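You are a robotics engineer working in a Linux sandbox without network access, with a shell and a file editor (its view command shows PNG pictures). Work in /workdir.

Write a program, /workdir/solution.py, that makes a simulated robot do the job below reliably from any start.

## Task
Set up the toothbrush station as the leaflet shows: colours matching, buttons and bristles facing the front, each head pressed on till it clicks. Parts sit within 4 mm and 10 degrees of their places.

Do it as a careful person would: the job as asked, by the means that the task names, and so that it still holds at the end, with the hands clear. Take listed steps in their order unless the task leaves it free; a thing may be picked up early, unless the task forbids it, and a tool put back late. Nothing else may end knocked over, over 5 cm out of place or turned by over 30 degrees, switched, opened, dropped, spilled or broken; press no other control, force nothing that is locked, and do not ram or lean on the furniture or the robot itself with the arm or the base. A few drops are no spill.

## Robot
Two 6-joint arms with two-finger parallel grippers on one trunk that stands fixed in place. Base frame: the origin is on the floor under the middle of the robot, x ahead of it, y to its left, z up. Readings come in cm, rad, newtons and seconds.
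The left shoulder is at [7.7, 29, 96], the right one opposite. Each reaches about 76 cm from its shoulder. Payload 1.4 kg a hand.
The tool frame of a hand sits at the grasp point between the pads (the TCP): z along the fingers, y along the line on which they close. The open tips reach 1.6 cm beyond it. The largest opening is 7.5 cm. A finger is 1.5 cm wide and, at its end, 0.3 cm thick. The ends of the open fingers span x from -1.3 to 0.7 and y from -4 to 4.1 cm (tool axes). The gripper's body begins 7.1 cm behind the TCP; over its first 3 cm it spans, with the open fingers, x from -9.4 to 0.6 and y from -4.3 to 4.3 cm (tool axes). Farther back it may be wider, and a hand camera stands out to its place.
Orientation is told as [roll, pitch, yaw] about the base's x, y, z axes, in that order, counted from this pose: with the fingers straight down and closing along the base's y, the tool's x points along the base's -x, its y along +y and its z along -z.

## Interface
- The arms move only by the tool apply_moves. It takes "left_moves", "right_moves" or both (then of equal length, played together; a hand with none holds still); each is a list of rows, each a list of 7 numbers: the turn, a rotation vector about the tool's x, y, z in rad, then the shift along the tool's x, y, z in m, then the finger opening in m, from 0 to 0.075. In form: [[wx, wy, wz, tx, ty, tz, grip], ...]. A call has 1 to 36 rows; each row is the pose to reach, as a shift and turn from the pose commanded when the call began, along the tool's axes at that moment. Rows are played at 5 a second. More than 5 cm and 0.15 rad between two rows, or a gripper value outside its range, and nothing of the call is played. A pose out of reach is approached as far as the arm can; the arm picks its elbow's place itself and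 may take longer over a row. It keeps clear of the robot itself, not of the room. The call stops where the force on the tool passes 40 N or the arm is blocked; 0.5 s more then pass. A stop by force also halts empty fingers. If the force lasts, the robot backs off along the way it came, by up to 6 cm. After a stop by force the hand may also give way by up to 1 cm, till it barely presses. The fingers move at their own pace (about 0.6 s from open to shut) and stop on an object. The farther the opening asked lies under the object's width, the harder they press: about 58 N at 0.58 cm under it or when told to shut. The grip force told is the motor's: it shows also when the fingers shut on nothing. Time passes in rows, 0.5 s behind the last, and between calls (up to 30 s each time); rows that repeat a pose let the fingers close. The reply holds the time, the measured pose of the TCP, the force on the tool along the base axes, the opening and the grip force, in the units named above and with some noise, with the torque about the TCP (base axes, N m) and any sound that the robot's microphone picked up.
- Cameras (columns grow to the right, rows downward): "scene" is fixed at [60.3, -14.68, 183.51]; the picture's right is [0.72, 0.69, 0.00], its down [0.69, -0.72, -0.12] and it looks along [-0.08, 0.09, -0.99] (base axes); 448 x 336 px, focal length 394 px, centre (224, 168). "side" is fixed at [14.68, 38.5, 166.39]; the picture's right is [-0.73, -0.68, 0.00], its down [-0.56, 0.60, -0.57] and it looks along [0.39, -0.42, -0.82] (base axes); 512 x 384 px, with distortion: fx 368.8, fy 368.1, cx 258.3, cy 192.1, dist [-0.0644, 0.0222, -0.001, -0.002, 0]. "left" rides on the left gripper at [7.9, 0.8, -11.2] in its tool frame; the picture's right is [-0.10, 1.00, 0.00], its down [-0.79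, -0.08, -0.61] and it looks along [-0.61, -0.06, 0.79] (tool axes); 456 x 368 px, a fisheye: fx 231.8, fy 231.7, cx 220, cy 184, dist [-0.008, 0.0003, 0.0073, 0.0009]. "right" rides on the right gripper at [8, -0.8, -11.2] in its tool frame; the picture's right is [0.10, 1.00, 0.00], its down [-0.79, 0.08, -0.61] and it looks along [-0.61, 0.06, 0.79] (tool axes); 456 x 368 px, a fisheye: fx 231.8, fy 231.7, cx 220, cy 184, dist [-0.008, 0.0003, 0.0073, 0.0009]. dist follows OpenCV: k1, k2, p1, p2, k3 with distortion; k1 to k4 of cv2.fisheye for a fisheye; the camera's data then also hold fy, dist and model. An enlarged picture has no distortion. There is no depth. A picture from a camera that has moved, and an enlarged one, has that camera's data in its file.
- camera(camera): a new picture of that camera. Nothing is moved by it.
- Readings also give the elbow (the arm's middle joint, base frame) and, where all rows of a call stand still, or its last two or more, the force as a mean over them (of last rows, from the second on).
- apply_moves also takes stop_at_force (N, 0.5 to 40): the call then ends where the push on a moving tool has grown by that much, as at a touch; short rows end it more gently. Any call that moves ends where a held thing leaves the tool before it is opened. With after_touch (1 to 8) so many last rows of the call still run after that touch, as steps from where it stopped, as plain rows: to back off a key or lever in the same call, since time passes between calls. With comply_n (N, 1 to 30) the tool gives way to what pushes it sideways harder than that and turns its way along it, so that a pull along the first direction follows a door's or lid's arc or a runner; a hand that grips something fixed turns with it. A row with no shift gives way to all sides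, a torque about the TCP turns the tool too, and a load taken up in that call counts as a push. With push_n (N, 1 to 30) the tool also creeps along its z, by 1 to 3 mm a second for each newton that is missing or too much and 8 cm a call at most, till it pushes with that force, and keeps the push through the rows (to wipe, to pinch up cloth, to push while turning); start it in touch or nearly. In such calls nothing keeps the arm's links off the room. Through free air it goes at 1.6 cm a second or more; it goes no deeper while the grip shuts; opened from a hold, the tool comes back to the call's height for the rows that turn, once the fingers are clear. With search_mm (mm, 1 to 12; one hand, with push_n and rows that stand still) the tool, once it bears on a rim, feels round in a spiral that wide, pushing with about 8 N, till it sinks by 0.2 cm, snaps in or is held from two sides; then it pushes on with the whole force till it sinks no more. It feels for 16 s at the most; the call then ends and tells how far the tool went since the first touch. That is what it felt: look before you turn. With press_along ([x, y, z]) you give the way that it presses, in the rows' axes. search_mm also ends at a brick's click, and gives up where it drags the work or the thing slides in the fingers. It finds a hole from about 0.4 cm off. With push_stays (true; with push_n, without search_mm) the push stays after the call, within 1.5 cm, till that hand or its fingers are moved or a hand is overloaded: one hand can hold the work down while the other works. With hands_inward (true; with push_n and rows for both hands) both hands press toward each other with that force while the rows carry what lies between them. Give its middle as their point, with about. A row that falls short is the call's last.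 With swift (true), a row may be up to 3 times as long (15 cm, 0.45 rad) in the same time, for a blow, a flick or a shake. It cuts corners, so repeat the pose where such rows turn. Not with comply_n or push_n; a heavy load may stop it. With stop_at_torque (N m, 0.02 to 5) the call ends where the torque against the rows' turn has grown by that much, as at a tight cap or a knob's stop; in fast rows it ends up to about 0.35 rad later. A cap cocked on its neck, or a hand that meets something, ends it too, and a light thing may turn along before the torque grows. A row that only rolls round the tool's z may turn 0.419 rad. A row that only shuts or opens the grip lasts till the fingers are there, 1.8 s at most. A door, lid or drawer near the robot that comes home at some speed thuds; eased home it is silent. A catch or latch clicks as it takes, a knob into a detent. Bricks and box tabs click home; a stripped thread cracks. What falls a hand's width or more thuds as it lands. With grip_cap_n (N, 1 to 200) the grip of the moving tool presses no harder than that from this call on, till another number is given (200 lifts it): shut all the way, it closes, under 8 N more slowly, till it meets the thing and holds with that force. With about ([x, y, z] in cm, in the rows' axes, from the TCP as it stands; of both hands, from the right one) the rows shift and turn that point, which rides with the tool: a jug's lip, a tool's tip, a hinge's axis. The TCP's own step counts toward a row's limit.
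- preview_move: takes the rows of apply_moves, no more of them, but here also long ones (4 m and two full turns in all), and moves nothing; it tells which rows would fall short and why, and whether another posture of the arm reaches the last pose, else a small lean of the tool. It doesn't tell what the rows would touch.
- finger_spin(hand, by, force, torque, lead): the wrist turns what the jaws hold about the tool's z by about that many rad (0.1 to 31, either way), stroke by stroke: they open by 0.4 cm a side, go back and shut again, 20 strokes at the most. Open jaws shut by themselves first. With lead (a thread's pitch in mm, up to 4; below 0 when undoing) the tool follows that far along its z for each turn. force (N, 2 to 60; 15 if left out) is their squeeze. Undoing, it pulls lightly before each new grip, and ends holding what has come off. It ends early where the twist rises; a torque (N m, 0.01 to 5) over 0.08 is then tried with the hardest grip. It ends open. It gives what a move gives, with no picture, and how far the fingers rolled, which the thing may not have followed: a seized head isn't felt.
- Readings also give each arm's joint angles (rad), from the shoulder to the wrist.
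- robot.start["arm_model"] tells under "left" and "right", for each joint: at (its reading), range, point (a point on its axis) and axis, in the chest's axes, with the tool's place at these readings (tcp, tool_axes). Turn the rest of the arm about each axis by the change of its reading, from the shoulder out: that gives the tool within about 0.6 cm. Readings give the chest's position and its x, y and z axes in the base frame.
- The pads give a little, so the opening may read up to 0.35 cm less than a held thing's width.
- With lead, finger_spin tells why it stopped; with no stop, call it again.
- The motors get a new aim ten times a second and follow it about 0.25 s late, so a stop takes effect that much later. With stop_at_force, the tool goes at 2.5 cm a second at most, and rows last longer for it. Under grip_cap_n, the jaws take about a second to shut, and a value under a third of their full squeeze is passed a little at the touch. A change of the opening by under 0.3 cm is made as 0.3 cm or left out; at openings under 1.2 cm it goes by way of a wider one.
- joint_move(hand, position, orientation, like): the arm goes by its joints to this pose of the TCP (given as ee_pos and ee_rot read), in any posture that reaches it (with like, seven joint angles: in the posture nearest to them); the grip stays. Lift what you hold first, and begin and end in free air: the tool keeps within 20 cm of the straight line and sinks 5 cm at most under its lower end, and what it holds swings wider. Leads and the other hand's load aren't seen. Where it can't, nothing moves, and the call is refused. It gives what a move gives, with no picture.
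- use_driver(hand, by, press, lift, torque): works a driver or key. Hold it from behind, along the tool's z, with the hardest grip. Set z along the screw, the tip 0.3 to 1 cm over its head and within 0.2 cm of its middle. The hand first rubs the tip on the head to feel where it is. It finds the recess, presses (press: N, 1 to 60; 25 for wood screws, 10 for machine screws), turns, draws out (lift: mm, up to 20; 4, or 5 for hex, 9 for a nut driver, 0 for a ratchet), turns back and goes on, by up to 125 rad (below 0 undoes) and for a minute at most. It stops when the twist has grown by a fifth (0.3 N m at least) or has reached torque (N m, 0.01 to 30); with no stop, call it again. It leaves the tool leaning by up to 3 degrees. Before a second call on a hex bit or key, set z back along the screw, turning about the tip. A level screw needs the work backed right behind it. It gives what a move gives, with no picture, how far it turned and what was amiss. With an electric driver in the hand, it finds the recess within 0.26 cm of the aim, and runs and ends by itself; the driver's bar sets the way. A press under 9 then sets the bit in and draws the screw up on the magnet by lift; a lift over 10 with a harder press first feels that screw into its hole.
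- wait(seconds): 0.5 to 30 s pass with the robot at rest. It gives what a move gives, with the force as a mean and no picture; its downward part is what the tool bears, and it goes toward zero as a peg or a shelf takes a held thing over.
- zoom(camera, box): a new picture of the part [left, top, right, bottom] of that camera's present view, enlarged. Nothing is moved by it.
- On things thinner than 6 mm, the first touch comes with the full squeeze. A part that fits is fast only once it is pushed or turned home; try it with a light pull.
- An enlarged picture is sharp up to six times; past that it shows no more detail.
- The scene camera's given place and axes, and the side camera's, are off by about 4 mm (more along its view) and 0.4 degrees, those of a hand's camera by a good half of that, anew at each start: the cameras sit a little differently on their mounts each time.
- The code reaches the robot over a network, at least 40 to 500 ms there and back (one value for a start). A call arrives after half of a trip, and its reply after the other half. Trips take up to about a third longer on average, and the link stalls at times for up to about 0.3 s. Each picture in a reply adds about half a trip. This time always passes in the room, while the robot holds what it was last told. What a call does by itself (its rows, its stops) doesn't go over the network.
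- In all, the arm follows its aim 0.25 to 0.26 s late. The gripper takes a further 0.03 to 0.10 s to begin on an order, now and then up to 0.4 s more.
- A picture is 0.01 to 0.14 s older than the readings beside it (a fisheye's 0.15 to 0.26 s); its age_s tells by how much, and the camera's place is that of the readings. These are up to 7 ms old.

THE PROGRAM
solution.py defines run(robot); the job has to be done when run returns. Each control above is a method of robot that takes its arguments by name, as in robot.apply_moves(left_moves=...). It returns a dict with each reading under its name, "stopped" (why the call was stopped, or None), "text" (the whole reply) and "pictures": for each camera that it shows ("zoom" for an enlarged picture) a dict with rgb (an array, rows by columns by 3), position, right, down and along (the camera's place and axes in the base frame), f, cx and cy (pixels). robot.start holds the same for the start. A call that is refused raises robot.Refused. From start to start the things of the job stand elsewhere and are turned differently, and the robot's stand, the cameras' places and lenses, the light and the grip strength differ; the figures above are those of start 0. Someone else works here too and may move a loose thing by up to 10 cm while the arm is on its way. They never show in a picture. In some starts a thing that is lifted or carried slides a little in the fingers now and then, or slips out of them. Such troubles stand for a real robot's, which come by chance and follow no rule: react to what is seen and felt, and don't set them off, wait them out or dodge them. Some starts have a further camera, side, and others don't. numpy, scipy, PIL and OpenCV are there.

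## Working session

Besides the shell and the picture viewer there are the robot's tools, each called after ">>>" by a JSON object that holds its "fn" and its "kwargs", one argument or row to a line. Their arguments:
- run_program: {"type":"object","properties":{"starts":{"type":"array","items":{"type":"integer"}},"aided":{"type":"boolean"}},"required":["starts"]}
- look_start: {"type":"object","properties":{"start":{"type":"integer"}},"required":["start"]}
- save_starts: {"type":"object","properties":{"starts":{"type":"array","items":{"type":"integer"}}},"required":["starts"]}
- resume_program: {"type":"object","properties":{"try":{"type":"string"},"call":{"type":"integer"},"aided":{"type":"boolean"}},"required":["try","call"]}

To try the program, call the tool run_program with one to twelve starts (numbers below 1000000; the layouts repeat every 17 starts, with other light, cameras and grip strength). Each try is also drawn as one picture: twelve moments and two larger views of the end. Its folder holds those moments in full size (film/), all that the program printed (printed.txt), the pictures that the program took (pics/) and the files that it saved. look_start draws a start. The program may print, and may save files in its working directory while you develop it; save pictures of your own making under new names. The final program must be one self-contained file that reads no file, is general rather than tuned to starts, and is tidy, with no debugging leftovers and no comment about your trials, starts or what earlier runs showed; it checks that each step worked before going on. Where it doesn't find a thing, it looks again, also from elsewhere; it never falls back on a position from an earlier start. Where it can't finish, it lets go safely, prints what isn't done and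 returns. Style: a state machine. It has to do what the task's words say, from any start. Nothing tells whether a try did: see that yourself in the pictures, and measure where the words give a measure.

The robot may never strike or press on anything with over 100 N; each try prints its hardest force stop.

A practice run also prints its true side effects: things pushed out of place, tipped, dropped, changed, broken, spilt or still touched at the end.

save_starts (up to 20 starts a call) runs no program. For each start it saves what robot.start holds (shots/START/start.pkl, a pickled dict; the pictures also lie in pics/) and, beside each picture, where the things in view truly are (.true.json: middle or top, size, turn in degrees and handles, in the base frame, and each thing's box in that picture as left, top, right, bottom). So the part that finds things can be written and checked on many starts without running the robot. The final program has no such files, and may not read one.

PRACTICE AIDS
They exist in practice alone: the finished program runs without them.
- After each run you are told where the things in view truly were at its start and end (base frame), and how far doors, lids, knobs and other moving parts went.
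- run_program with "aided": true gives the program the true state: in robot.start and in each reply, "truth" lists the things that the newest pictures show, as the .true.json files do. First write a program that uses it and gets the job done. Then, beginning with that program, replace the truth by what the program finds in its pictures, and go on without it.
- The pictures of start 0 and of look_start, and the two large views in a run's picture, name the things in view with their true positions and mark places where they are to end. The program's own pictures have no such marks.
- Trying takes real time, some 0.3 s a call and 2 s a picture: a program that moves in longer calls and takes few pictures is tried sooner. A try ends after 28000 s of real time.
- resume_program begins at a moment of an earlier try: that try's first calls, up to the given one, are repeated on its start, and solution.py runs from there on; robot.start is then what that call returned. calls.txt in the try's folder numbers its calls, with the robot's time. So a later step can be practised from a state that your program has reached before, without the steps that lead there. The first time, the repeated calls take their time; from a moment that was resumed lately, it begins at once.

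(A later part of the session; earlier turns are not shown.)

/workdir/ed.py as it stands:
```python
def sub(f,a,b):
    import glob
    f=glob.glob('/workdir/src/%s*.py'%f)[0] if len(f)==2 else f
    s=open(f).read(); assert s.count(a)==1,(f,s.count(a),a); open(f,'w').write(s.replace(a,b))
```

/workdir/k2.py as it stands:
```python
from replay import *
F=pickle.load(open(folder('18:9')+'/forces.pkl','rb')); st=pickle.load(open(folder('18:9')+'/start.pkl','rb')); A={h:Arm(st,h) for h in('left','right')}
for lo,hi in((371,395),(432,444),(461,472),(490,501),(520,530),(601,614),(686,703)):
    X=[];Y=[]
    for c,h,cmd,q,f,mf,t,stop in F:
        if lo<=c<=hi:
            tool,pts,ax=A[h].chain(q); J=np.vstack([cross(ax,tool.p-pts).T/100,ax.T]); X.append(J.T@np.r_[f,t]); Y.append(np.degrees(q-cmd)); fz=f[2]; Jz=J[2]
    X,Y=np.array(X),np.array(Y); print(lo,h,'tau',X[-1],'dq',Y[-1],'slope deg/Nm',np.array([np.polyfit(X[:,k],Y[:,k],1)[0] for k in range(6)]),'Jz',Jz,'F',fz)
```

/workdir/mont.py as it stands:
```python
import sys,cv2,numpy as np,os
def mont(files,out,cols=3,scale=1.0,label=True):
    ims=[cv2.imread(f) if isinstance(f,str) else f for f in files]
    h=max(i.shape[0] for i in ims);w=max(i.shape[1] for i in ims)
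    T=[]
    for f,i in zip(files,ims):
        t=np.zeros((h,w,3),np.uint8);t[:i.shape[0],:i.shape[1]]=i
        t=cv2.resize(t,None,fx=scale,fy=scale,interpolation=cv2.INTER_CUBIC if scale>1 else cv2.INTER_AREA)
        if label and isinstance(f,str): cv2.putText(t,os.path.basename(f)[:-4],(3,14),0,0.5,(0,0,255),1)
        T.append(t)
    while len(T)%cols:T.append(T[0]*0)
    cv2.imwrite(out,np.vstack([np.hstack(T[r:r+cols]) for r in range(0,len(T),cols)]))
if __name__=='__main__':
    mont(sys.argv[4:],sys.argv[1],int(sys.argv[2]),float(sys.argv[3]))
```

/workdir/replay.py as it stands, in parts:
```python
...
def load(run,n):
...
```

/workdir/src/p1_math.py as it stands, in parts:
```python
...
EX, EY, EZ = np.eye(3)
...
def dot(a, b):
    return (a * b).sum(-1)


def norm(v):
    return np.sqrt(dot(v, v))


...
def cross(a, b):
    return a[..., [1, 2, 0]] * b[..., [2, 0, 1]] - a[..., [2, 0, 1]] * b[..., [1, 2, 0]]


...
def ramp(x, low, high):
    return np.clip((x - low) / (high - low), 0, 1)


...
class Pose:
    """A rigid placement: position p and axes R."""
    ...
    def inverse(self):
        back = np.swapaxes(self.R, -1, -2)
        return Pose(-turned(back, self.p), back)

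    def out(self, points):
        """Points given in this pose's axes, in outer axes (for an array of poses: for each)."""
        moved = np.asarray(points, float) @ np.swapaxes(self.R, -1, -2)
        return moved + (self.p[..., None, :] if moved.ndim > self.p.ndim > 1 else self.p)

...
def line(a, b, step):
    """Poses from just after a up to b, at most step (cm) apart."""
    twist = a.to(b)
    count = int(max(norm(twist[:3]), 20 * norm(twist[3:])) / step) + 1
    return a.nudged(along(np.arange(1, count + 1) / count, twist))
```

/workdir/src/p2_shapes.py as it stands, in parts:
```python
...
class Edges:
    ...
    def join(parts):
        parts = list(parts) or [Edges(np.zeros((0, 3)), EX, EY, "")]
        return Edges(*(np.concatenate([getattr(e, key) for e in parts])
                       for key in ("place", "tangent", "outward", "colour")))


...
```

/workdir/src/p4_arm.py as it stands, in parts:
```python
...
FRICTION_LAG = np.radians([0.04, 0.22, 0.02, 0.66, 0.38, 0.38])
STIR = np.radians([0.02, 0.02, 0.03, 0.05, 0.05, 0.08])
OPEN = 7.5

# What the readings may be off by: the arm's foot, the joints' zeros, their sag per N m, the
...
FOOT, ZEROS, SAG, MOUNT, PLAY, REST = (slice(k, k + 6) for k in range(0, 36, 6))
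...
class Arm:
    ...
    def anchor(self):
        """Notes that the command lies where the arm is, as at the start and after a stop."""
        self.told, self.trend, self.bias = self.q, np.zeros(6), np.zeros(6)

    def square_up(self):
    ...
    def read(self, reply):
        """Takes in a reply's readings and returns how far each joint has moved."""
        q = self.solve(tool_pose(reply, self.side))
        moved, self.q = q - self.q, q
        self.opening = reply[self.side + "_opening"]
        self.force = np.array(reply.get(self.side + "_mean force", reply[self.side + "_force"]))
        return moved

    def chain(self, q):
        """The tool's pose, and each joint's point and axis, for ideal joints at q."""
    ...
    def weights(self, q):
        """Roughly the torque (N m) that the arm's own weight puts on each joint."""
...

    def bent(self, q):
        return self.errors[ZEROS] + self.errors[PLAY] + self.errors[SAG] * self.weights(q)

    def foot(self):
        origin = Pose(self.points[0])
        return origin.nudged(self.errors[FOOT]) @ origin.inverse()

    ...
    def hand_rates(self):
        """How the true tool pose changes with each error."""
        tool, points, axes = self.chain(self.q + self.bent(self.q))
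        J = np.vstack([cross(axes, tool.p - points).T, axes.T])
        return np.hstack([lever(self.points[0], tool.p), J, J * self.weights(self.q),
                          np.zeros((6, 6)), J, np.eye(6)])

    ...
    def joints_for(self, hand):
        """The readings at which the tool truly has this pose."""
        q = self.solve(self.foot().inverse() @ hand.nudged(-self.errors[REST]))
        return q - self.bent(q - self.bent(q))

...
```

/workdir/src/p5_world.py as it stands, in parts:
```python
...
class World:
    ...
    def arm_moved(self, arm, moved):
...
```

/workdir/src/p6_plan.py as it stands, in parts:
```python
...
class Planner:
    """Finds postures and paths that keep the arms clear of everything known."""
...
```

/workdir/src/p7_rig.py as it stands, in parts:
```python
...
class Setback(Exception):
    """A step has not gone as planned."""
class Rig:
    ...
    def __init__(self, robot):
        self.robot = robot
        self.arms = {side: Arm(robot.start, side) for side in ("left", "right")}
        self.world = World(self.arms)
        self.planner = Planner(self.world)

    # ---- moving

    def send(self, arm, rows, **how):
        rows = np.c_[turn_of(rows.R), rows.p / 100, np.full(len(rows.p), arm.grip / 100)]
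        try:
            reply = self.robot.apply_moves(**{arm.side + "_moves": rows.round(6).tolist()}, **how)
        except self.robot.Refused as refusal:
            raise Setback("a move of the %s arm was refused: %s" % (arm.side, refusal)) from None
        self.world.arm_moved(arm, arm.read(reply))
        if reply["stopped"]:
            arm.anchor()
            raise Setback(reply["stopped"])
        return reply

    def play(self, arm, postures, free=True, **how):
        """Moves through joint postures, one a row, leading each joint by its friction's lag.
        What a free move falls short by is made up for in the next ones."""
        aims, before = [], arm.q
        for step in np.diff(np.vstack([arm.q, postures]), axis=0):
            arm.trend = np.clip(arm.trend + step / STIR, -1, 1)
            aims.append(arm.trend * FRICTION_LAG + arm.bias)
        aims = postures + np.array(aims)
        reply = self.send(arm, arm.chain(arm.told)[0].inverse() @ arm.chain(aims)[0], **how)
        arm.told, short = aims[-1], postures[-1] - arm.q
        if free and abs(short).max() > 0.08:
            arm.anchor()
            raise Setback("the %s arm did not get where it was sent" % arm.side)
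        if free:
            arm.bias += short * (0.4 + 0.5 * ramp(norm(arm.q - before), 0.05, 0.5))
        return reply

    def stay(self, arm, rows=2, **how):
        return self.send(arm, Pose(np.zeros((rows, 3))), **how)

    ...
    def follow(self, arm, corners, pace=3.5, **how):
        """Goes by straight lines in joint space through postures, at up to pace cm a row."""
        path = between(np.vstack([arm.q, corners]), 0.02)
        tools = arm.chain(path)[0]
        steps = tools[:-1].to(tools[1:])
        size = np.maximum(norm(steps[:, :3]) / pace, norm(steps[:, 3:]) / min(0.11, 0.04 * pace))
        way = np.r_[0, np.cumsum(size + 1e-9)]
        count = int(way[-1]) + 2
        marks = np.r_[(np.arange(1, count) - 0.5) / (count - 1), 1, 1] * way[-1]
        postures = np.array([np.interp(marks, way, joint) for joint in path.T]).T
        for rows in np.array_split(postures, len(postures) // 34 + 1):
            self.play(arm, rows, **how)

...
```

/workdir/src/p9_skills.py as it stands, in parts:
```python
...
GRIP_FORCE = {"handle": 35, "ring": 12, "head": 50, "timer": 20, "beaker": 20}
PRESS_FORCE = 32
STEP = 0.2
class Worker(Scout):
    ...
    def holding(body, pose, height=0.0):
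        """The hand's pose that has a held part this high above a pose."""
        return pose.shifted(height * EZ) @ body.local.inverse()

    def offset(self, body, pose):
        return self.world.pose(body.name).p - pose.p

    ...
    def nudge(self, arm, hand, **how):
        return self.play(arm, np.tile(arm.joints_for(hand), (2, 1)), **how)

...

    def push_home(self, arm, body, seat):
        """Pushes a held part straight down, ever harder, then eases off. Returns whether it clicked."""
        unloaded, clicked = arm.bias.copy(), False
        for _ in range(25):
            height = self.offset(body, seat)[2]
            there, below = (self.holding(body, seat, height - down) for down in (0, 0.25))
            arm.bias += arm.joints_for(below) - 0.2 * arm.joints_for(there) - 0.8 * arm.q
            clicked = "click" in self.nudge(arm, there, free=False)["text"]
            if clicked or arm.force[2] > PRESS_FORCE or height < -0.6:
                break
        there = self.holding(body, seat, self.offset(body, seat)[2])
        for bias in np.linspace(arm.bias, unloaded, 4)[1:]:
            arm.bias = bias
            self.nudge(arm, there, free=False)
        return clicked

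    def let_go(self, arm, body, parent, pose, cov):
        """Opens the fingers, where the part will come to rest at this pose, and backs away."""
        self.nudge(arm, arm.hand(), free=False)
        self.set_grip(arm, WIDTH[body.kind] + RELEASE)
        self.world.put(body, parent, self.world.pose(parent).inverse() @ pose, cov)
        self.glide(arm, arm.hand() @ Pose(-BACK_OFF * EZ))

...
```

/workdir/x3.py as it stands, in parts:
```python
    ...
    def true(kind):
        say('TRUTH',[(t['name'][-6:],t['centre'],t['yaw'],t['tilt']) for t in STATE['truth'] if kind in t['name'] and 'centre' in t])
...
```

```bash
cd /workdir && sed -n 568,706p runs/018_start9/log.txt | cut -c1-210; python3 k2.py
```

```text
== FETCH #329 head-t cpu117 real416
  #330 t620 r n18 d49.09 g3.29  [ 27.9  -42.08 105.12] F [ 1.3 -0.4  0.7] op 3.3 0.1   
  #331 t624 l n15 d41.24 g3.64  [ 37.31 -24.05  83.12] F [-1.1  2.1  1. ] op 3.65 0.1   
v092 #332 l f757 hand 0.20 0.19 board:1.00/1/27 *head-t:0.83/2/155 beaker:0.93/3/42 head-p:0.87/4/53 head-y:0.85/2/65 head-t d[-0.07 -0.02 -0.04]
  #333 t626 l n3 d1.11 g3.64  [ 37.77 -24.67  82.41] F [-0.9  2.6  0.3] op 3.65 0.1   
  #334 t629 l n6 d3.47 g3.64 {'stop_at_force': 18} [ 39.92 -26.39  80.33] F [-1.7  3.4  0.4] op 3.65 0.1   
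v093 #335 l f622 hand 0.12 0.12 *head-t:0.72/2/146 beaker:0.72/4/32 head-p:0.89/1/35 head-y:0.82/2/68 head-t d[ 0.06  0.01 -0.1 ]
  #336 t631 l n2 d0.97 g3.64  [ 40.05 -26.45  80.5 ] F [ 0.7 -2.1 -0.6] op 3.65 0.0   
  #337 t632 l n2 d1.02 g3.64  [ 40.11 -26.38  80.35] F [-1.2 -0.2  1.3] op 3.65 0.0   
  #338 t634 l n2 d0.00 g0.00 {'grip_cap_n': 50} [ 40.13 -26.33  80.31] F [-1.8  2.2  1.3] op 1.22 43.5   
  #339 t637 l n7 d3.63 g0.00  [ 40.16 -26.12  83.06] F [ 0.4 -0.9 -1.2] op 1.22 43.5   
v094 #340 l f684 hand 0.26 0.26 board:1.00/3/22 *head-t:0.82/3/67 beaker:0.68/2/56 head-p:0.84/3/108 head-y:0.82/1/65 head-t d[-0.57 -0.02 -2.98]
   held [-1.11  0.85  2.99] planned [-1.09  0.92  3.  ] [ 0.2  -0.6   2.66]
== CARRY #340 head-t cpu119 real428
  #341 t643 l n21 d39.49 g0.00  [46.58 10.01 98.37] F [ 0.2 -0.4  1.1] op 1.22 43.4   
  #342 t647 r n17 d46.07 g3.29  [ 39.09   2.46 106.05] F [-1.4 -1.5 -0.9] op 3.3 0.0   
== ALIGN #342 head-t cpu119 real435
v095 #343 l f505 hand 0.13 0.11 *tH:1.00/1/29 *head-t:0.77/3/52 pH:0.95/3/41 yH:0.91/1/43 ring-t:0.92/2/24 ring-p:1.00/2/18 ring-y:0.94/2/17 head-t d[-1.35  0.99  1.51] tH d[0.01 0.02 0.01]
v096 #344 r f928 hand 0.13 0.09 board:1.00/1/23 *tH:0.96/1/28 *head-t:0.91/5/105 ring-t:1.00/0/23 head-t d[ 2.29 -1.76 -0.39] tH d[-0.02 -0.03 -0.01]
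  #345 t653 l n11 d0.76 g0.00  [46.66  9.93 97.54] F [-1.  -0.8  0.9] op 1.22 42.8   
v097 #346 l f542 hand 0.03 0.14 *tH:1.00/1/33 *head-t:0.60/2/57 pH:0.94/3/47 yH:1.00/2/40 ring-t:1.00/1/26 ring-p:1.00/1/21 ring-y:0.87/2/15 head-t d[-0.75 -0.04 -0.14] tH d[-0.02 -0.01  0.02]
v098 #347 r f1005 hand 0.03 0.02 board:1.00/0/23 *tH:1.00/1/31 *head-t:0.93/2/112 ring-t:1.00/0/24 head-t d[ 0.25 -0.18  0.01] tH d[ 0.01 -0.01 -0.  ]
   misfit [0.31 2.96 0.85 0.96] [ 1.82 -2.45 29.61] doubt 0.29 False True
== INSERT #347 head-t cpu122 real443
  #348 t656 l n2 d0.69 g0.00  [46.6  10.22 97.18] F [-3.1  1.2  0.4] op 1.22 43.3   
      off [-0.18  0.85 -2.23] rot [-0.01  0.04  0.08]
  #349 t657 l n2 d0.10 g0.00  [46.58 10.19 97.12] F [-0.4  0.2  0.3] op 1.22 43.4   
      off [-0.39  0.54 -0.83] rot [-0.02  0.07  0.03]
  #350 t658 l n2 d0.43 g0.00  [46.56 10.16 97.  ] F [-0.6  0.2  0.5] op 1.22 43.1   
      off [-0.51  0.29 -0.05] rot [ 0.04 -0.01  0.05]
  #351 t659 l n2 d0.24 g0.00  [46.63 10.11 96.91] F [-0.1  0.4  0.2] op 1.22 42.6   
      off [ 0.32 -0.3   1.08] rot [-0.12 -0.19 -0.02]
  #352 t660 l n2 d0.17 g0.00  [46.53 10.09 96.68] F [ 0.4  0.2 -0.1] op 1.22 43.3   
      off [-0.8  -0.41 -0.33] rot [ 0.03 -0.01 -0.12]
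  #353 t662 l n2 d0.21 g0.00  [46.66 10.18 96.56] F [-1.7  0.8  0.4] op 1.22 43.3   
      off [0.6  0.48 0.49] rot [-0.06 -0.08  0.11]
  #354 t663 l n2 d0.22 g0.00  [46.67 10.16 96.44] F [ 0.6 -0.4  0.7] op 1.22 42.8   
      off [0.67 0.27 1.29] rot [-0.1  -0.02  0.08]
  #355 t664 l n2 d0.22 g0.00  [46.55 10.1  96.2 ] F [0.6 0.3 1.2] op 1.22 42.9   
      off [-0.52 -0.25  0.85] rot [ 0.04 -0.01 -0.  ]
  #356 t665 l n2 d0.30 g0.00  [46.78 10.1  96.1 ] F [-0.4 -0.6  1.6] op 1.22 43.4   
      off [ 2.1  -0.52  2.93] rot [-0.41 -0.48 -0.09]
  #357 t666 l n2 d0.34 g0.00  [46.91  9.96 96.05] F [-0.4  0.4  1.9] op 1.22 42.8   
      off [ 3.84 -2.06  5.44] rot [-0.65 -1.14 -0.22]
  #358 t669 l n7 d2.35 g0.00  [46.61 10.23 97.79] F [-0.5 -0.3 -1.5] op 1.22 43.2   
   misfit [0.1  3.19 0.26 0.08] [-0.14  1.05 31.85] doubt 0.98 False True
== ALIGN #358 head-t cpu122 real454
v099 #359 l f541 hand 0.07 0.26 *tH:1.00/2/32 *head-t:0.69/3/58 pH:0.98/2/49 yH:0.97/2/37 ring-t:0.92/1/24 ring-p:1.00/2/18 ring-y:0.93/2/15 head-y:0.75/2/28 head-t d[ 0.12  0.93 -0.48] tH d[-0.09 -0.48  0.02]
v100 #360 r f987 hand 0.03 0.04 board:1.00/1/22 *tH:0.90/1/31 *head-t:0.91/2/109 ring-t:1.00/3/24 head-t d[ 0.23 -0.12 -0.05] tH d[-0.33  0.36 -0.  ]
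   misfit [0.18 3.15 0.35 0.43] [ 1.34  1.24 31.52] doubt 0.31 False True
== INSERT #360 head-t cpu123 real458
  #361 t672 l n2 d0.55 g0.00  [46.58 10.02 97.51] F [ 0.6 -0.1  1.3] op 1.22 43.5   
      off [ 0.38 -0.43  0.7 ] rot [ 0.12  0.14 -0.01]
  #362 t673 l n2 d0.24 g0.00  [46.62 10.01 97.33] F [-0.3  1.2  0.3] op 1.22 43.3   
      off [ 1.03 -0.61  0.95] rot [-0.03 -0.15 -0.  ]
  #363 t674 l n2 d0.24 g0.00  [46.49 10.04 97.03] F [0.3 0.8 0.9] op 1.22 43.7   
      off [-0.32 -0.27 -0.06] rot [ 0.05 -0.06 -0.05]
  #364 t676 l n2 d0.20 g0.00  [46.56 10.05 96.89] F [ 0.2 -0.1  1. ] op 1.22 42.5   
      off [ 0.24 -0.42  0.61] rot [-0.19  0.05 -0.17]
  #365 t677 l n2 d0.25 g0.00  [46.52 10.03 96.66] F [0.3 0.6 1.9] op 1.22 43.0   
      off [-0.04 -0.5  -0.38] rot [ 0.06 -0.09 -0.04]
  #366 t678 l n2 d0.23 g0.00  [46.48 10.05 96.5 ] F [-0.6 -0.7  0.5] op 1.22 42.8   
      off [-0.38 -0.34  0.03] rot [-0.04 -0.13  0.03]
  #367 t679 l n2 d0.20 g0.00  [46.52 10.1  96.32] F [-0.5  1.   1.4] op 1.22 43.5   
      off [0.02 0.15 0.24] rot [-0.05 -0.13  0.03]
  #368 t680 l n2 d0.30 g0.00  [46.53 10.03 96.13] F [-1.2 -0.3  0.6] op 1.22 42.1   
      off [ 0.36 -0.71  1.36] rot [-0.3  -0.48 -0.13]
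  #369 t682 l n2 d0.38 g0.00  [46.73  9.94 96.09] F [-1.1 -0.1  2. ] op 1.22 42.7   
      off [ 2.73 -1.58  3.93] rot [-0.29 -0.99 -0.04]
  #370 t683 l n2 d0.82 g0.00  [46.83  9.83 95.92] F [-0.7  0.1  3.7] op 1.22 42.5   
      off [ 3.69 -2.91  5.3 ] rot [-0.66 -0.96 -0.36]
   misfit [0.47 1.29 1.17 0.35] [ 3.69 -2.91 12.9 ] doubt 0.61 False True
== PRESS #370 head-t cpu123 real468
  #371 t684 l n2 d0.73 g0.00  [46.52 10.08 96.08] F [ 0.9 -0.4 -0.4] op 1.22 42.6   
      off [ 0.26 -0.04  1.51] rot [-0.04 -0.43  0.11]
  #372 t686 l n2 d0.44 g0.00  [46.54 10.01 95.99] F [-0.9  0.7  1.7] op 1.22 42.6   
      off [ 0.1  -0.84 -0.85] rot [-0.19  0.05 -0.19]
  #373 t687 l n2 d0.23 g0.00  [46.56 10.01 95.97] F [ 1.  -0.7  4.1] op 1.22 42.7   
      off [ 0.54 -0.82 -0.22] rot [-0.14 -0.3  -0.12]
  #374 t688 l n2 d0.26 g0.00  [46.65 10.1  95.92] F [-0.9  0.5  2.2] op 1.22 43.0   
      off [ 1.49  0.11 -0.5 ] rot [-0.11 -0.35  0.03]
  #375 t689 l n2 d0.34 g0.00  [46.63  9.99 95.86] F [-0.4  0.1  4. ] op 1.22 42.6   
      off [ 1.59 -1.15 -0.59] rot [-0.36 -0.78 -0.09]
  #376 t690 l n2 d0.33 g0.00  [46.73 10.07 95.78] F [-0.7  0.2  4.5] op 1.22 43.1   
      off [ 2.69 -0.32 -0.8 ] rot [-0.37 -0.87  0.12]
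  #377 t691 l n2 d0.38 g0.00  [46.76  9.98 95.79] F [-0.7  0.5  5.7] op 1.22 42.9   
      off [ 2.86 -1.16  0.08] rot [-0.27 -0.72 -0.04]
  #378 t693 l n2 d0.32 g0.00  [46.75 10.02 95.75] F [-0.6 -0.7  7.1] op 1.22 42.9   
      off [ 2.73 -0.79 -0.39] rot [-0.3  -0.67 -0.02]
  #379 t694 l n2 d0.34 g0.00  [46.35 10.06 95.2 ] F [-1.4  0.3  6.4] op 1.22 42.6   
      off [-1.99 -0.08 -5.58] rot [ 0.18  0.44 -0.11]
  #380 t695 l n2 d0.90 g0.00  [46.89  9.68 95.11] F [-2.9 -0.1 10.1] op 1.22 43.1   
      off [ 4.98 -4.74 -0.75] rot [-1.33 -1.78 -0.33]
  #381 t696 l n2 d0.89 g0.00  [46.74  9.79 95.15] F [-0.5 -0.5  7.9] op 1.22 43.0   
      off [ 2.94 -3.39  0.35] rot [-0.88 -1.03 -0.34]
  #382 t697 l n2 d0.37 g0.00  [46.75  9.97 95.13] F [-0.4 -1.   8.4] op 1.22 42.9   
      off [ 2.69 -1.39 -0.22] rot [-0.55 -0.52 -0.16]
  #383 t699 l n2 d0.34 g0.00  [46.63  9.92 95.05] F [-0.2  0.  10.1] op 1.22 43.1   
      off [ 1.38 -1.72 -0.86] rot [-0.2  -0.43 -0.38]
  #384 t700 l n2 d0.37 g0.00  [46.61 10.06 94.97] F [-0.9 -1.  10.5] op 1.22 43.4   
      off [ 1.27 -0.25 -0.82] rot [-0.16 -0.46  0.  ]
  #385 t701 l n2 d0.33 g0.00  [46.56  9.89 94.93] F [-1.7  0.  11.4] op 1.22 42.8   
      off [ 0.9  -2.12 -0.39] rot [-0.46 -0.62 -0.15]
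  #386 t702 l n2 d0.35 g0.00  [46.76 10.01 94.88] F [-3.5  0.1 13.7] op 1.22 43.0   
      off [ 2.92 -0.81 -0.51] rot [-0.32 -0.63  0.04]
  #387 t704 l n2 d0.37 g0.00  [46.76  9.99 94.85] F [-2.  -0.8 13.6] op 1.22 42.9   
      off [ 2.94 -1.05 -0.29] rot [-0.37 -0.66 -0.01]
  #388 t705 l n2 d0.34 g0.00  [46.71  9.83 94.84] F [-2.2  1.2 14.1] op 1.22 42.4   
      off [ 2.61 -2.71 -0.11] rot [-0.45 -0.94 -0.24]
  #389 t706 l n2 d0.38 g0.00  [46.76 10.01 94.84] F [-2.3 -0.3 13.1] op 1.22 42.5   
      off [ 2.99 -0.85  0.01] rot [-0.41 -0.7   0.1 ]
  #390 t707 l n2 d0.33 g0.00  [46.71  9.91 94.8 ] F [-1.9 -0.6 16.2] op 1.22 42.8   
      off [ 2.62 -1.91 -0.4 ] rot [-0.45 -0.94 -0.12]
  #391 t708 l n2 d0.36 g0.00  [46.69  9.92 94.78] F [-1.7 -0.7 15.2] op 1.22 42.7   
      off [ 2.24 -1.71 -0.22] rot [-0.28 -0.68 -0.15]
  #392 t710 l n2 d0.32 g0.00  [46.63  9.99 94.7 ] F [-1.2 -0.2 17. ] op 1.22 42.7   
      off [ 1.63 -1.01 -0.8 ] rot [-0.31 -0.63 -0.01]
  #393 t711 l n2 d0.32 g0.00  [46.55 10.04 94.5 ] F [-1.8 -0.4 17.5] op 1.22 42.5   
      off [ 0.71 -0.42 -2.02] rot [-0.17 -0.43  0.01]
  #394 t712 l n2 d0.58 g0.00  [46.55 10.01 94.02] F [-2.2  0.5 18.4] op 1.22 42.7   
      off [ 0.48 -0.64 -4.83] rot [-0.1  -0.04 -0.07]
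  #395 t713 l n2 d0.60 g0.00  [46.75  9.8  93.96] F [-1.3 -0.1 19.7] op 1.22 42.7   
      off [ 3.26 -3.24 -0.51] rot [-0.88 -1.24 -0.46]
  #396 t714 l n2 d2.35 g0.00  [47.21  9.71 94.74] F [-1.2  0.1 17.1] op 1.22 42.8   
      off [ 8.68 -4.55  7.93] rot [-1.46 -2.56 -0.53]
  #397 t716 l n2 d2.37 g0.00  [47.19  9.42 95.03] F [-1.4  0.8  9.1] op 1.22 43.6   
      off [ 8.56 -7.5  10.81] rot [-1.56 -2.7  -0.71]
  #398 t717 l n2 d2.36 g0.00  [47.16  9.62 95.28] F [ 0.9 -0.8  4.1] op 1.22 42.7   
      off [ 8.3  -5.6  13.38] rot [-1.63 -2.81 -0.61]
   misfit [1.   0.66 3.25 0.57] [ 8.3  -5.6   6.58] doubt 0.73 False True
== RELEASE #398 head-t cpu124 real500
  #399 t718 l n2 d1.53 g0.00  [47.17  9.58 95.43] F [ 0.7 -0.5 -0.1] op 1.22 42.8   
      off [ 0.17 -0.5   1.53] rot [-0.11 -0.16 -0.14]
  #400 t719 l n2 d0.00 g2.64 {'grip_cap_n': 200} [47.16  9.58 95.42] F [ 0.9 -0.7 -0.1] op 2.62 0.1   
  #401 t722 l n7 d4.50 g2.64  [44.41 12.22 97.7 ] F [ 2.  -1.2 -1.6] op 2.62 0.0   
v101 #402 l f768 hand 0.08 0.16 *tH:0.95/1/21 *head-t:0.84/4/167 pH:0.98/3/54 yH:1.00/1/37 ring-t:0.86/1/29 ring-p:1.00/1/23 ring-y:0.79/1/14 head-t d[0.38 0.67 2.81] tH d[0.01 0.02 0.02]
v102 #403 r f1233 hand 0.03 0.04 board:1.00/0/23 *tH:0.93/0/14 *head-t:0.85/2/177 ring-t:0.93/2/27 head-t d[ 0.04 -0.05 -0.19] tH d[-0.25  0.27  0.  ]
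   misfit [0.02 0.92 0.51 6.  ] [0.15 0.04 9.17] doubt 0.25 False True
== PLAN #403  cpu125 real506
371 left tau [ 0.38 -8.59 -7.65 -3.46 -0.66  0.09] dq [  0.13  -1.36  -1.22 -13.45  -3.62   1.  ] slope deg/Nm [-0.06  0.16  0.15  4.04  4.07  3.79] Jz [-0.   -0.43 -0.4  -0.18 -0.02 -0.01] F 19.7
432 left tau [  0.32 -11.23  -7.53  -1.15   0.86  -0.12] dq [ 0.14 -1.62 -0.98 -3.18  3.12 -0.79] slope deg/Nm [0.07 0.1  0.18 1.31 4.5  2.68] Jz [-0.   -0.45 -0.32 -0.07  0.04  0.  ] F 25.8
461 left tau [  0.17 -10.28  -7.15  -1.37   0.78  -0.08] dq [ 0.12 -1.36 -1.34 -4.75  2.67 -0.84] slope deg/Nm [0.16 0.13 0.18 3.24 3.95 3.91] Jz [-0.   -0.44 -0.34 -0.09  0.04  0.  ] F 23.9
490 left tau [ -0.21 -13.1   -8.25  -0.88   0.23  -0.09] dq [ 0.05 -1.93 -1.41 -4.24 -0.37 -0.44] slope deg/Nm [-0.06  0.21  0.05  3.94  0.4   0.04] Jz [-0.   -0.45 -0.33 -0.08  0.01 -0.  ] F 30.2
520 left tau [ -0.03 -11.69  -7.3   -0.64   0.16  -0.07] dq [ 0.05 -1.87 -1.28 -2.32 -0.   -0.21] slope deg/Nm [0.06 0.18 0.09 2.55 1.69 7.03] Jz [-0.   -0.45 -0.32 -0.07  0.01 -0.  ] F 27.3
601 left tau [ 0.5  -8.59 -5.79 -0.73  2.38 -0.01] dq [ 0.13 -1.56 -0.17 -1.81  9.61 -1.13] slope deg/Nm [ 0.02  0.18 -0.05  0.97  4.18  1.38] Jz [-0.   -0.43 -0.27 -0.03  0.12  0.  ] F 20.2
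686 left tau [  1.22 -13.5   -8.26  -1.82   0.69  -0.11] dq [ 0.07 -2.27 -0.8  -9.25  3.7  -0.76] slope deg/Nm [0.07 0.13 0.16 3.68 4.27 4.46] Jz [ 0.   -0.52 -0.37 -0.12  0.04  0.  ] F 26.9
```

```bash
cd /workdir && python3 - <<'EOF'
from ed import sub
# ---- arm under load
sub('p4','''STIR = np.radians([0.02, 0.02, 0.03, 0.05, 0.05, 0.08])
''','''STIR = np.radians([0.02, 0.02, 0.03, 0.05, 0.05, 0.08])
SERVO_GIVE = np.radians([0.15, 0.15, 0.15, 4.0, 4.0, 4.0])
''')
sub('p4','''        self.told, self.trend, self.bias = self.q, np.zeros(6), np.zeros(6)
''','''        self.told = self.q
        self.trend, self.bias, self.strain = np.zeros((3, 6))
''')
sub('p4','''    def bent(self, q):
        return self.errors[ZEROS] + self.errors[PLAY] + self.errors[SAG] * self.weights(q)
''','''    def bear(self, point, force):
        """Notes the torques (N m) of a force on the tool, at a point given in the tool's axes."""
        tool, points, axes = self.chain(self.q + self.bent(self.q))
        self.strain = dot(axes, cross(tool.out(point) - points, force @ self.foot().R)) / 100

    def bent(self, q):
        return self.errors[ZEROS] + self.errors[PLAY] + self.errors[SAG] * (self.weights(q) + self.strain)
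''')
sub('p4','''J, J * self.weights(self.q),
''','''J, J * (self.weights(self.q) + self.strain),
''')
sub('p7','''        self.planner = Planner(self.world)

    # ---- moving
''','''        self.planner = Planner(self.world)
        self.sounds = ""

    # ---- moving
''')
sub('p7','''        self.world.arm_moved(arm, arm.read(reply))
        if reply["stopped"]:
            arm.anchor()
            raise Setback(reply["stopped"])
        return reply
''','''        self.world.arm_moved(arm, arm.read(reply))
        self.sounds += str(reply.get("heard", ""))
        if reply["stopped"]:
            arm.anchor()
            raise Setback(reply["stopped"])
''')
sub('p7','''        """Moves through joint postures, one a row, leading each joint by its friction's lag.
        What a free move falls short by is made up for in the next ones."""''','''        """Moves through joint postures, one a row, leading each joint by what friction and strain
        hold it back. What a free move falls short by is made up for in the next ones."""''')
sub('p7','''            aims.append(arm.trend * FRICTION_LAG + arm.bias)
        aims = postures + np.array(aims)
        reply = self.send(arm, arm.chain(arm.told)[0].inverse() @ arm.chain(aims)[0], **how)
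''','''            aims.append(arm.trend * FRICTION_LAG - arm.strain * SERVO_GIVE + arm.bias)
        aims = postures + np.array(aims)
        rows = arm.chain(arm.told)[0].inverse() @ arm.chain(aims)[0]
        self.send(arm, Pose.join([line(Pose(), rows[0], 2.8), rows[1:]]), **how)
''')
sub('p7','''ramp(norm(arm.q - before), 0.05, 0.5))
        return reply
''','''ramp(norm(arm.q - before), 0.05, 0.5))
''')
sub('p7','''        return self.send(arm, Pose(np.zeros((rows, 3))), **how)''','''        self.send(arm, Pose(np.zeros((rows, 3))), **how)''')
sub('p7','len(postures) // 34 + 1','len(postures) // 32 + 1')
sub('p9','''        return self.play(arm, np.tile(arm.joints_for(hand), (2, 1)), **how)''','''        self.play(arm, np.tile(arm.joints_for(hand), (2, 1)), **how)''')
s=open('src/p9_skills.py').read()
a=s.index('    def push_home('); b=s.index('    def let_go(')
s=s[:a]+'''    def push(self, arm, body, seat, force):
        """Bears straight down on a held part with this force, and keeps it over its seat."""
        there = self.holding(body, seat, self.offset(body, seat)[2])
        arm.bias += 0.5 * (arm.joints_for(there) - arm.q)
        arm.bear(body.local.p, force * EZ)
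        self.nudge(arm, there, free=False)

    def push_home(self, arm, body, seat):
        """Pushes a held part down ever harder till it clicks, then eases off. Returns whether it clicked."""
        unloaded, force = arm.bias.copy(), 0.0
        for _ in range(24):
            if self.clicked() or arm.force[2] > PRESS_FORCE or self.offset(body, seat)[2] < -1.5:
                break
            force = min(force + (4 if force < 20 else 2.5), arm.force[2] + 8)
            self.push(arm, body, seat, force)
        for left in (0.75, 0.5, 0.25, 0, 0):
            arm.bias = unloaded + min(2 * left + 0.5, 1) * (arm.bias - unloaded)
            self.push(arm, body, seat, left * force)
        return self.clicked()

    def clicked(self):
        return "snap" in self.sounds or "click" in self.sounds

'''+s[b:]
open('src/p9_skills.py','w').write(s)
sub('p9','PRESS_FORCE = 32','PRESS_FORCE = 34')
EOF
ls shots/0/pics; python3 -c "
import json; d=json.load(open('/workdir/shots/0/pics/000_scene.true.json')); print(json.dumps(d)[:2500])"
```

```text
000_left.json
000_left.png
000_left.true.json
000_right.json
000_right.png
000_right.true.json
000_scene.json
000_scene.png
000_scene.true.json
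000_side.json
000_side.png
000_side.true.json
{"time_s": 0.0, "things": [{"name": "toothbrush handle", "centre": [53.0, 26.4, 77.0], "size": [2.6, 2.6, 16.3], "yaw": -90.0, "tilt": 90, "foot_top_z": [75.6, 78.4], "box": [284, 65, 330, 108]}, {"name": "name ring", "centre": [47.0, -19.5, 76.5], "size": [2.1, 2.1, 0.8], "yaw": -90.0, "tilt": 0, "foot_top_z": [76.1, 76.9], "box": [174, 187, 182, 195]}, {"name": "toothbrush handle", "centre": [53.0, 20.2, 77.0], "size": [2.6, 2.6, 16.3], "yaw": -90.0, "tilt": 90, "foot_top_z": [75.6, 78.4], "box": [269, 81, 314, 124]}, {"name": "name ring", "centre": [59.0, -19.5, 76.5], "size": [2.1, 2.1, 0.8], "yaw": -90.0, "tilt": 0, "foot_top_z": [76.1, 76.9], "box": [205, 218, 213, 226]}, {"name": "toothbrush handle", "centre": [53.0, 32.6, 77.0], "size": [2.6, 2.6, 16.3], "yaw": -90.0, "tilt": 90, "foot_top_z": [75.6, 78.4], "box": [299, 50, 345, 93]}, {"name": "name ring", "centre": [53.0, -19.5, 76.5], "size": [2.1, 2.1, 0.8], "yaw": -90.0, "tilt": 0, "foot_top_z": [76.1, 76.9]}, {"name": "sand timer", "centre": [64.8, -32.9, 78.3], "size": [2.2, 2.2, 8.6], "yaw": -176.0, "tilt": 0, "foot_top_z": [74.0, 82.6], "box": [183, 268, 194, 282]}, {"name": "rinsing beaker", "centre": [49.3, -31.9, 79.6], "size": [5.6, 5.6, 8.8], "yaw": -19.0, "tilt": 0, "foot_top_z": [75.2, 84.0], "box": [135, 220, 162, 243]}, {"name": "brush head", "centre": [58.8, -26.0, 78.9], "size": [1.4, 1.8, 7.3], "yaw": -80.0, "tilt": 0, "foot_top_z": [75.2, 82.5], "box": [186, 237, 195, 243]}, {"name": "brush head", "centre": [52.8, -26.0, 78.9], "size": [1.4, 1.8, 7.3], "yaw": -98.0, "tilt": 0, "foot_top_z": [75.2, 82.5], "box": [170, 220, 180, 227]}, {"name": "brush head", "centre": [46.8, -26.0, 78.9], "size": [1.4, 1.8, 7.3], "yaw": -86.0, "tilt": 0, "foot_top_z":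 [75.2, 82.5], "box": [153, 204, 164, 211]}, {"name": "toothbrush station", "centre": [52.0, -1.0, 76.7], "size": [28.0, 8.8, 3.1], "yaw": -90.0, "tilt": 0, "foot_top_z": [75.2, 78.3], "box": [190, 108, 285, 203]}, {"name": "toothbrush board", "centre": [53.0, -1.0, 75.4], "size": [78.0, 20.0, 2.8], "yaw": -90.0, "tilt": 0, "foot_top_z": [74.0, 76.8], "box": [115, 39, 360, 287]}]}
```

```bash
cd /workdir && grep -v "^  #\|^      off" runs/018_start5/log.txt | cut -c1-200 | sed -n 18,62p
```

```text
v018 #30 l f384 hand 0.09 0.25 *station:0.99/5/129 board:1.00/5/37 
v019 #32 l f212 hand 0.31 0.45 *station:0.98/1/61 board:0.97/3/33 
v020 #33 l f430 hand 0.06 0.09 *station:0.86/2/42 board:0.97/1/38 
v021 #35 l f212 hand 0.20 0.26 *station:0.91/2/69 board:0.98/3/50 
v022 #36 l f423 hand 0.02 0.04 *station:0.97/2/117 board:1.00/2/63 
v023 #38 l f212 hand 0.04 0.18 *station:0.91/1/77 board:0.93/2/45 
v024 #39 l f440 hand 0.00 0.00 *station:0.00/0/0 board:0.44/1/16 
v025 #41 l f212 hand 0.11 0.16 *station:0.98/2/58 board:0.94/1/34 
v026 #42 l f395 hand 0.06 0.08 *station:0.92/2/36 board:0.96/2/27 
    beaker False [ 35.95 -23.44  80.3 ] [ 0. -0.  1.] [-0.02  1.   -0.  ]
    tH False [41.35 36.39 77.02] [1.   0.01 0.  ] [-0.    0.19  0.98]
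    pH False [41.43 30.58 76.79] [1.   0.02 0.  ] [-0.02  0.96 -0.27]
    yH False [41.17 42.49 76.73] [1.   0.02 0.  ] [-0.02  0.93  0.37]
    timer False [ 28.41 -23.79  78.14] [ 0. -0.  1.] [ 0.39 -0.92  0.  ]
    ring-t False [36.2  -9.38 76.06] [-0.35 -0.34  0.87] [0.66 0.57 0.49]
    ring-p False [41.53 14.43 77.89] [ 0. -0.  1.] [-0.99  0.14 -0.  ]
    ring-y False [42.12 -9.31 76.5 ] [ 0. -0.  1.] [-0.11 -0.99  0.  ]
    head-t False [ 36.1  -15.86  79.62] [ 0. -0.  1.] [0.93 0.38 0.  ]
    head-p False [ 41.94 -15.75  78.4 ] [ 0. -0.  1.] [-0.99 -0.15 -0.  ]
    head-y False [ 48.14 -15.67  78.49] [ 0. -0.  1.] [-0.99 -0.11 -0.  ]
    table [ 0.    0.   73.61] 0.00017512704098976428
    station [40.93  9.19 77.81] 0.6978564255669681
    board [41.91  9.18 74.8 ] 0.7036665957519546
    leaflet [59.78 19.4  73.59] 10.703665931590493
== SEARCH #42 tH cpu34 real61
v027 #44 l f376 hand 0.18 0.19 board:1.00/2/36 *tH:0.87/2/148 pH:0.96/1/101 yH:0.84/1/82 tH d[ 1.37  2.06 -3.07]
    tH True [41.41 36.57 76.71] [1.   0.01 0.  ] [ 0.   -0.05 -1.  ]
== SEARCH #44 pH cpu36 real71
v028 #46 l f387 hand 0.11 0.08 station:0.96/1/26 board:1.00/1/48 *pH:0.96/1/154 tH:0.94/1/124 yH:0.67/1/72 pH d[ 0.68 -2.25 -1.06]
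    pH True [41.47 30.41 76.72] [ 1.    0.01 -0.  ] [ 0.   -0.05 -1.  ]
== SEARCH #46 yH cpu39 real75
v029 #48 l f378 hand 0.11 0.11 board:1.00/2/28 *yH:0.83/1/155 tH:0.96/1/185 yH d[ 2.01  3.21 -0.14]
    yH True [41.32 42.77 76.77] [1.   0.01 0.  ] [ 0.   -0.05 -1.  ]
== SEARCH #48 ring-t cpu42 real80
v030 #51 r f1021 hand 0.20 0.11 *ring-t:1.00/4/60 ring-y:0.94/1/17 head-t:1.00/3/53 head-p:1.00/1/21 ring-t d[-2.78 -1.46  1.57]
    ring-t True [36.07 -9.45 76.28] [-0.01  0.02  1.  ] [0.75 0.66 0.  ]
== SEARCH #51 ring-p cpu43 real85
v031 #54 l f1054 hand 0.28 0.18 station:1.00/2/202 board:1.00/2/31 *ring-p:0.91/3/32 ring-p d[-5.8  -6.59  4.57]
v032 #56 l f1057 hand 0.09 0.18 station:1.00/1/236 *ring-p:1.00/4/19 ring-p d[ 3.18 -0.01 -2.97]
    ring-p True [41.3  13.84 78.27] [-0.11 -0.4   0.91] [-0.99  0.13 -0.06]
== SEARCH #56 ring-y cpu44 real91
v033 #59 r f1003 hand 0.02 0.04 board:1.00/0/17 *ring-y:0.98/1/58 ring-y d[-0.61  0.38 -2.27]
    ring-y True [42.08 -9.28 76.48] [-0.02  0.    1.  ] [-0.11 -0.99  0.  ]
== SEARCH #59 head-t cpu44 real95
v034 #61 r f727 hand 0.09 0.20 station:1.00/1/21 board:1.00/2/18 *head-t:0.96/2/119 beaker:0.95/2/79 ring-t:1.00/1/26 ring-y:1.00/1/28 head-p:0.84/1/98 head-y:0.90/1/67 head-t d[ 0.47  0.29 -9.12]
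```

```bash
cd /workdir && python3 mont.py tmp/m.png 3 0.8 runs/018_start5/v031.jpg runs/018_start5/v032.jpg runs/018_start5/v030.jpg runs/018_start5/s003.png runs/018_start5/s008.png runs/018_start5/s010.png
```

```text
(no output)
```

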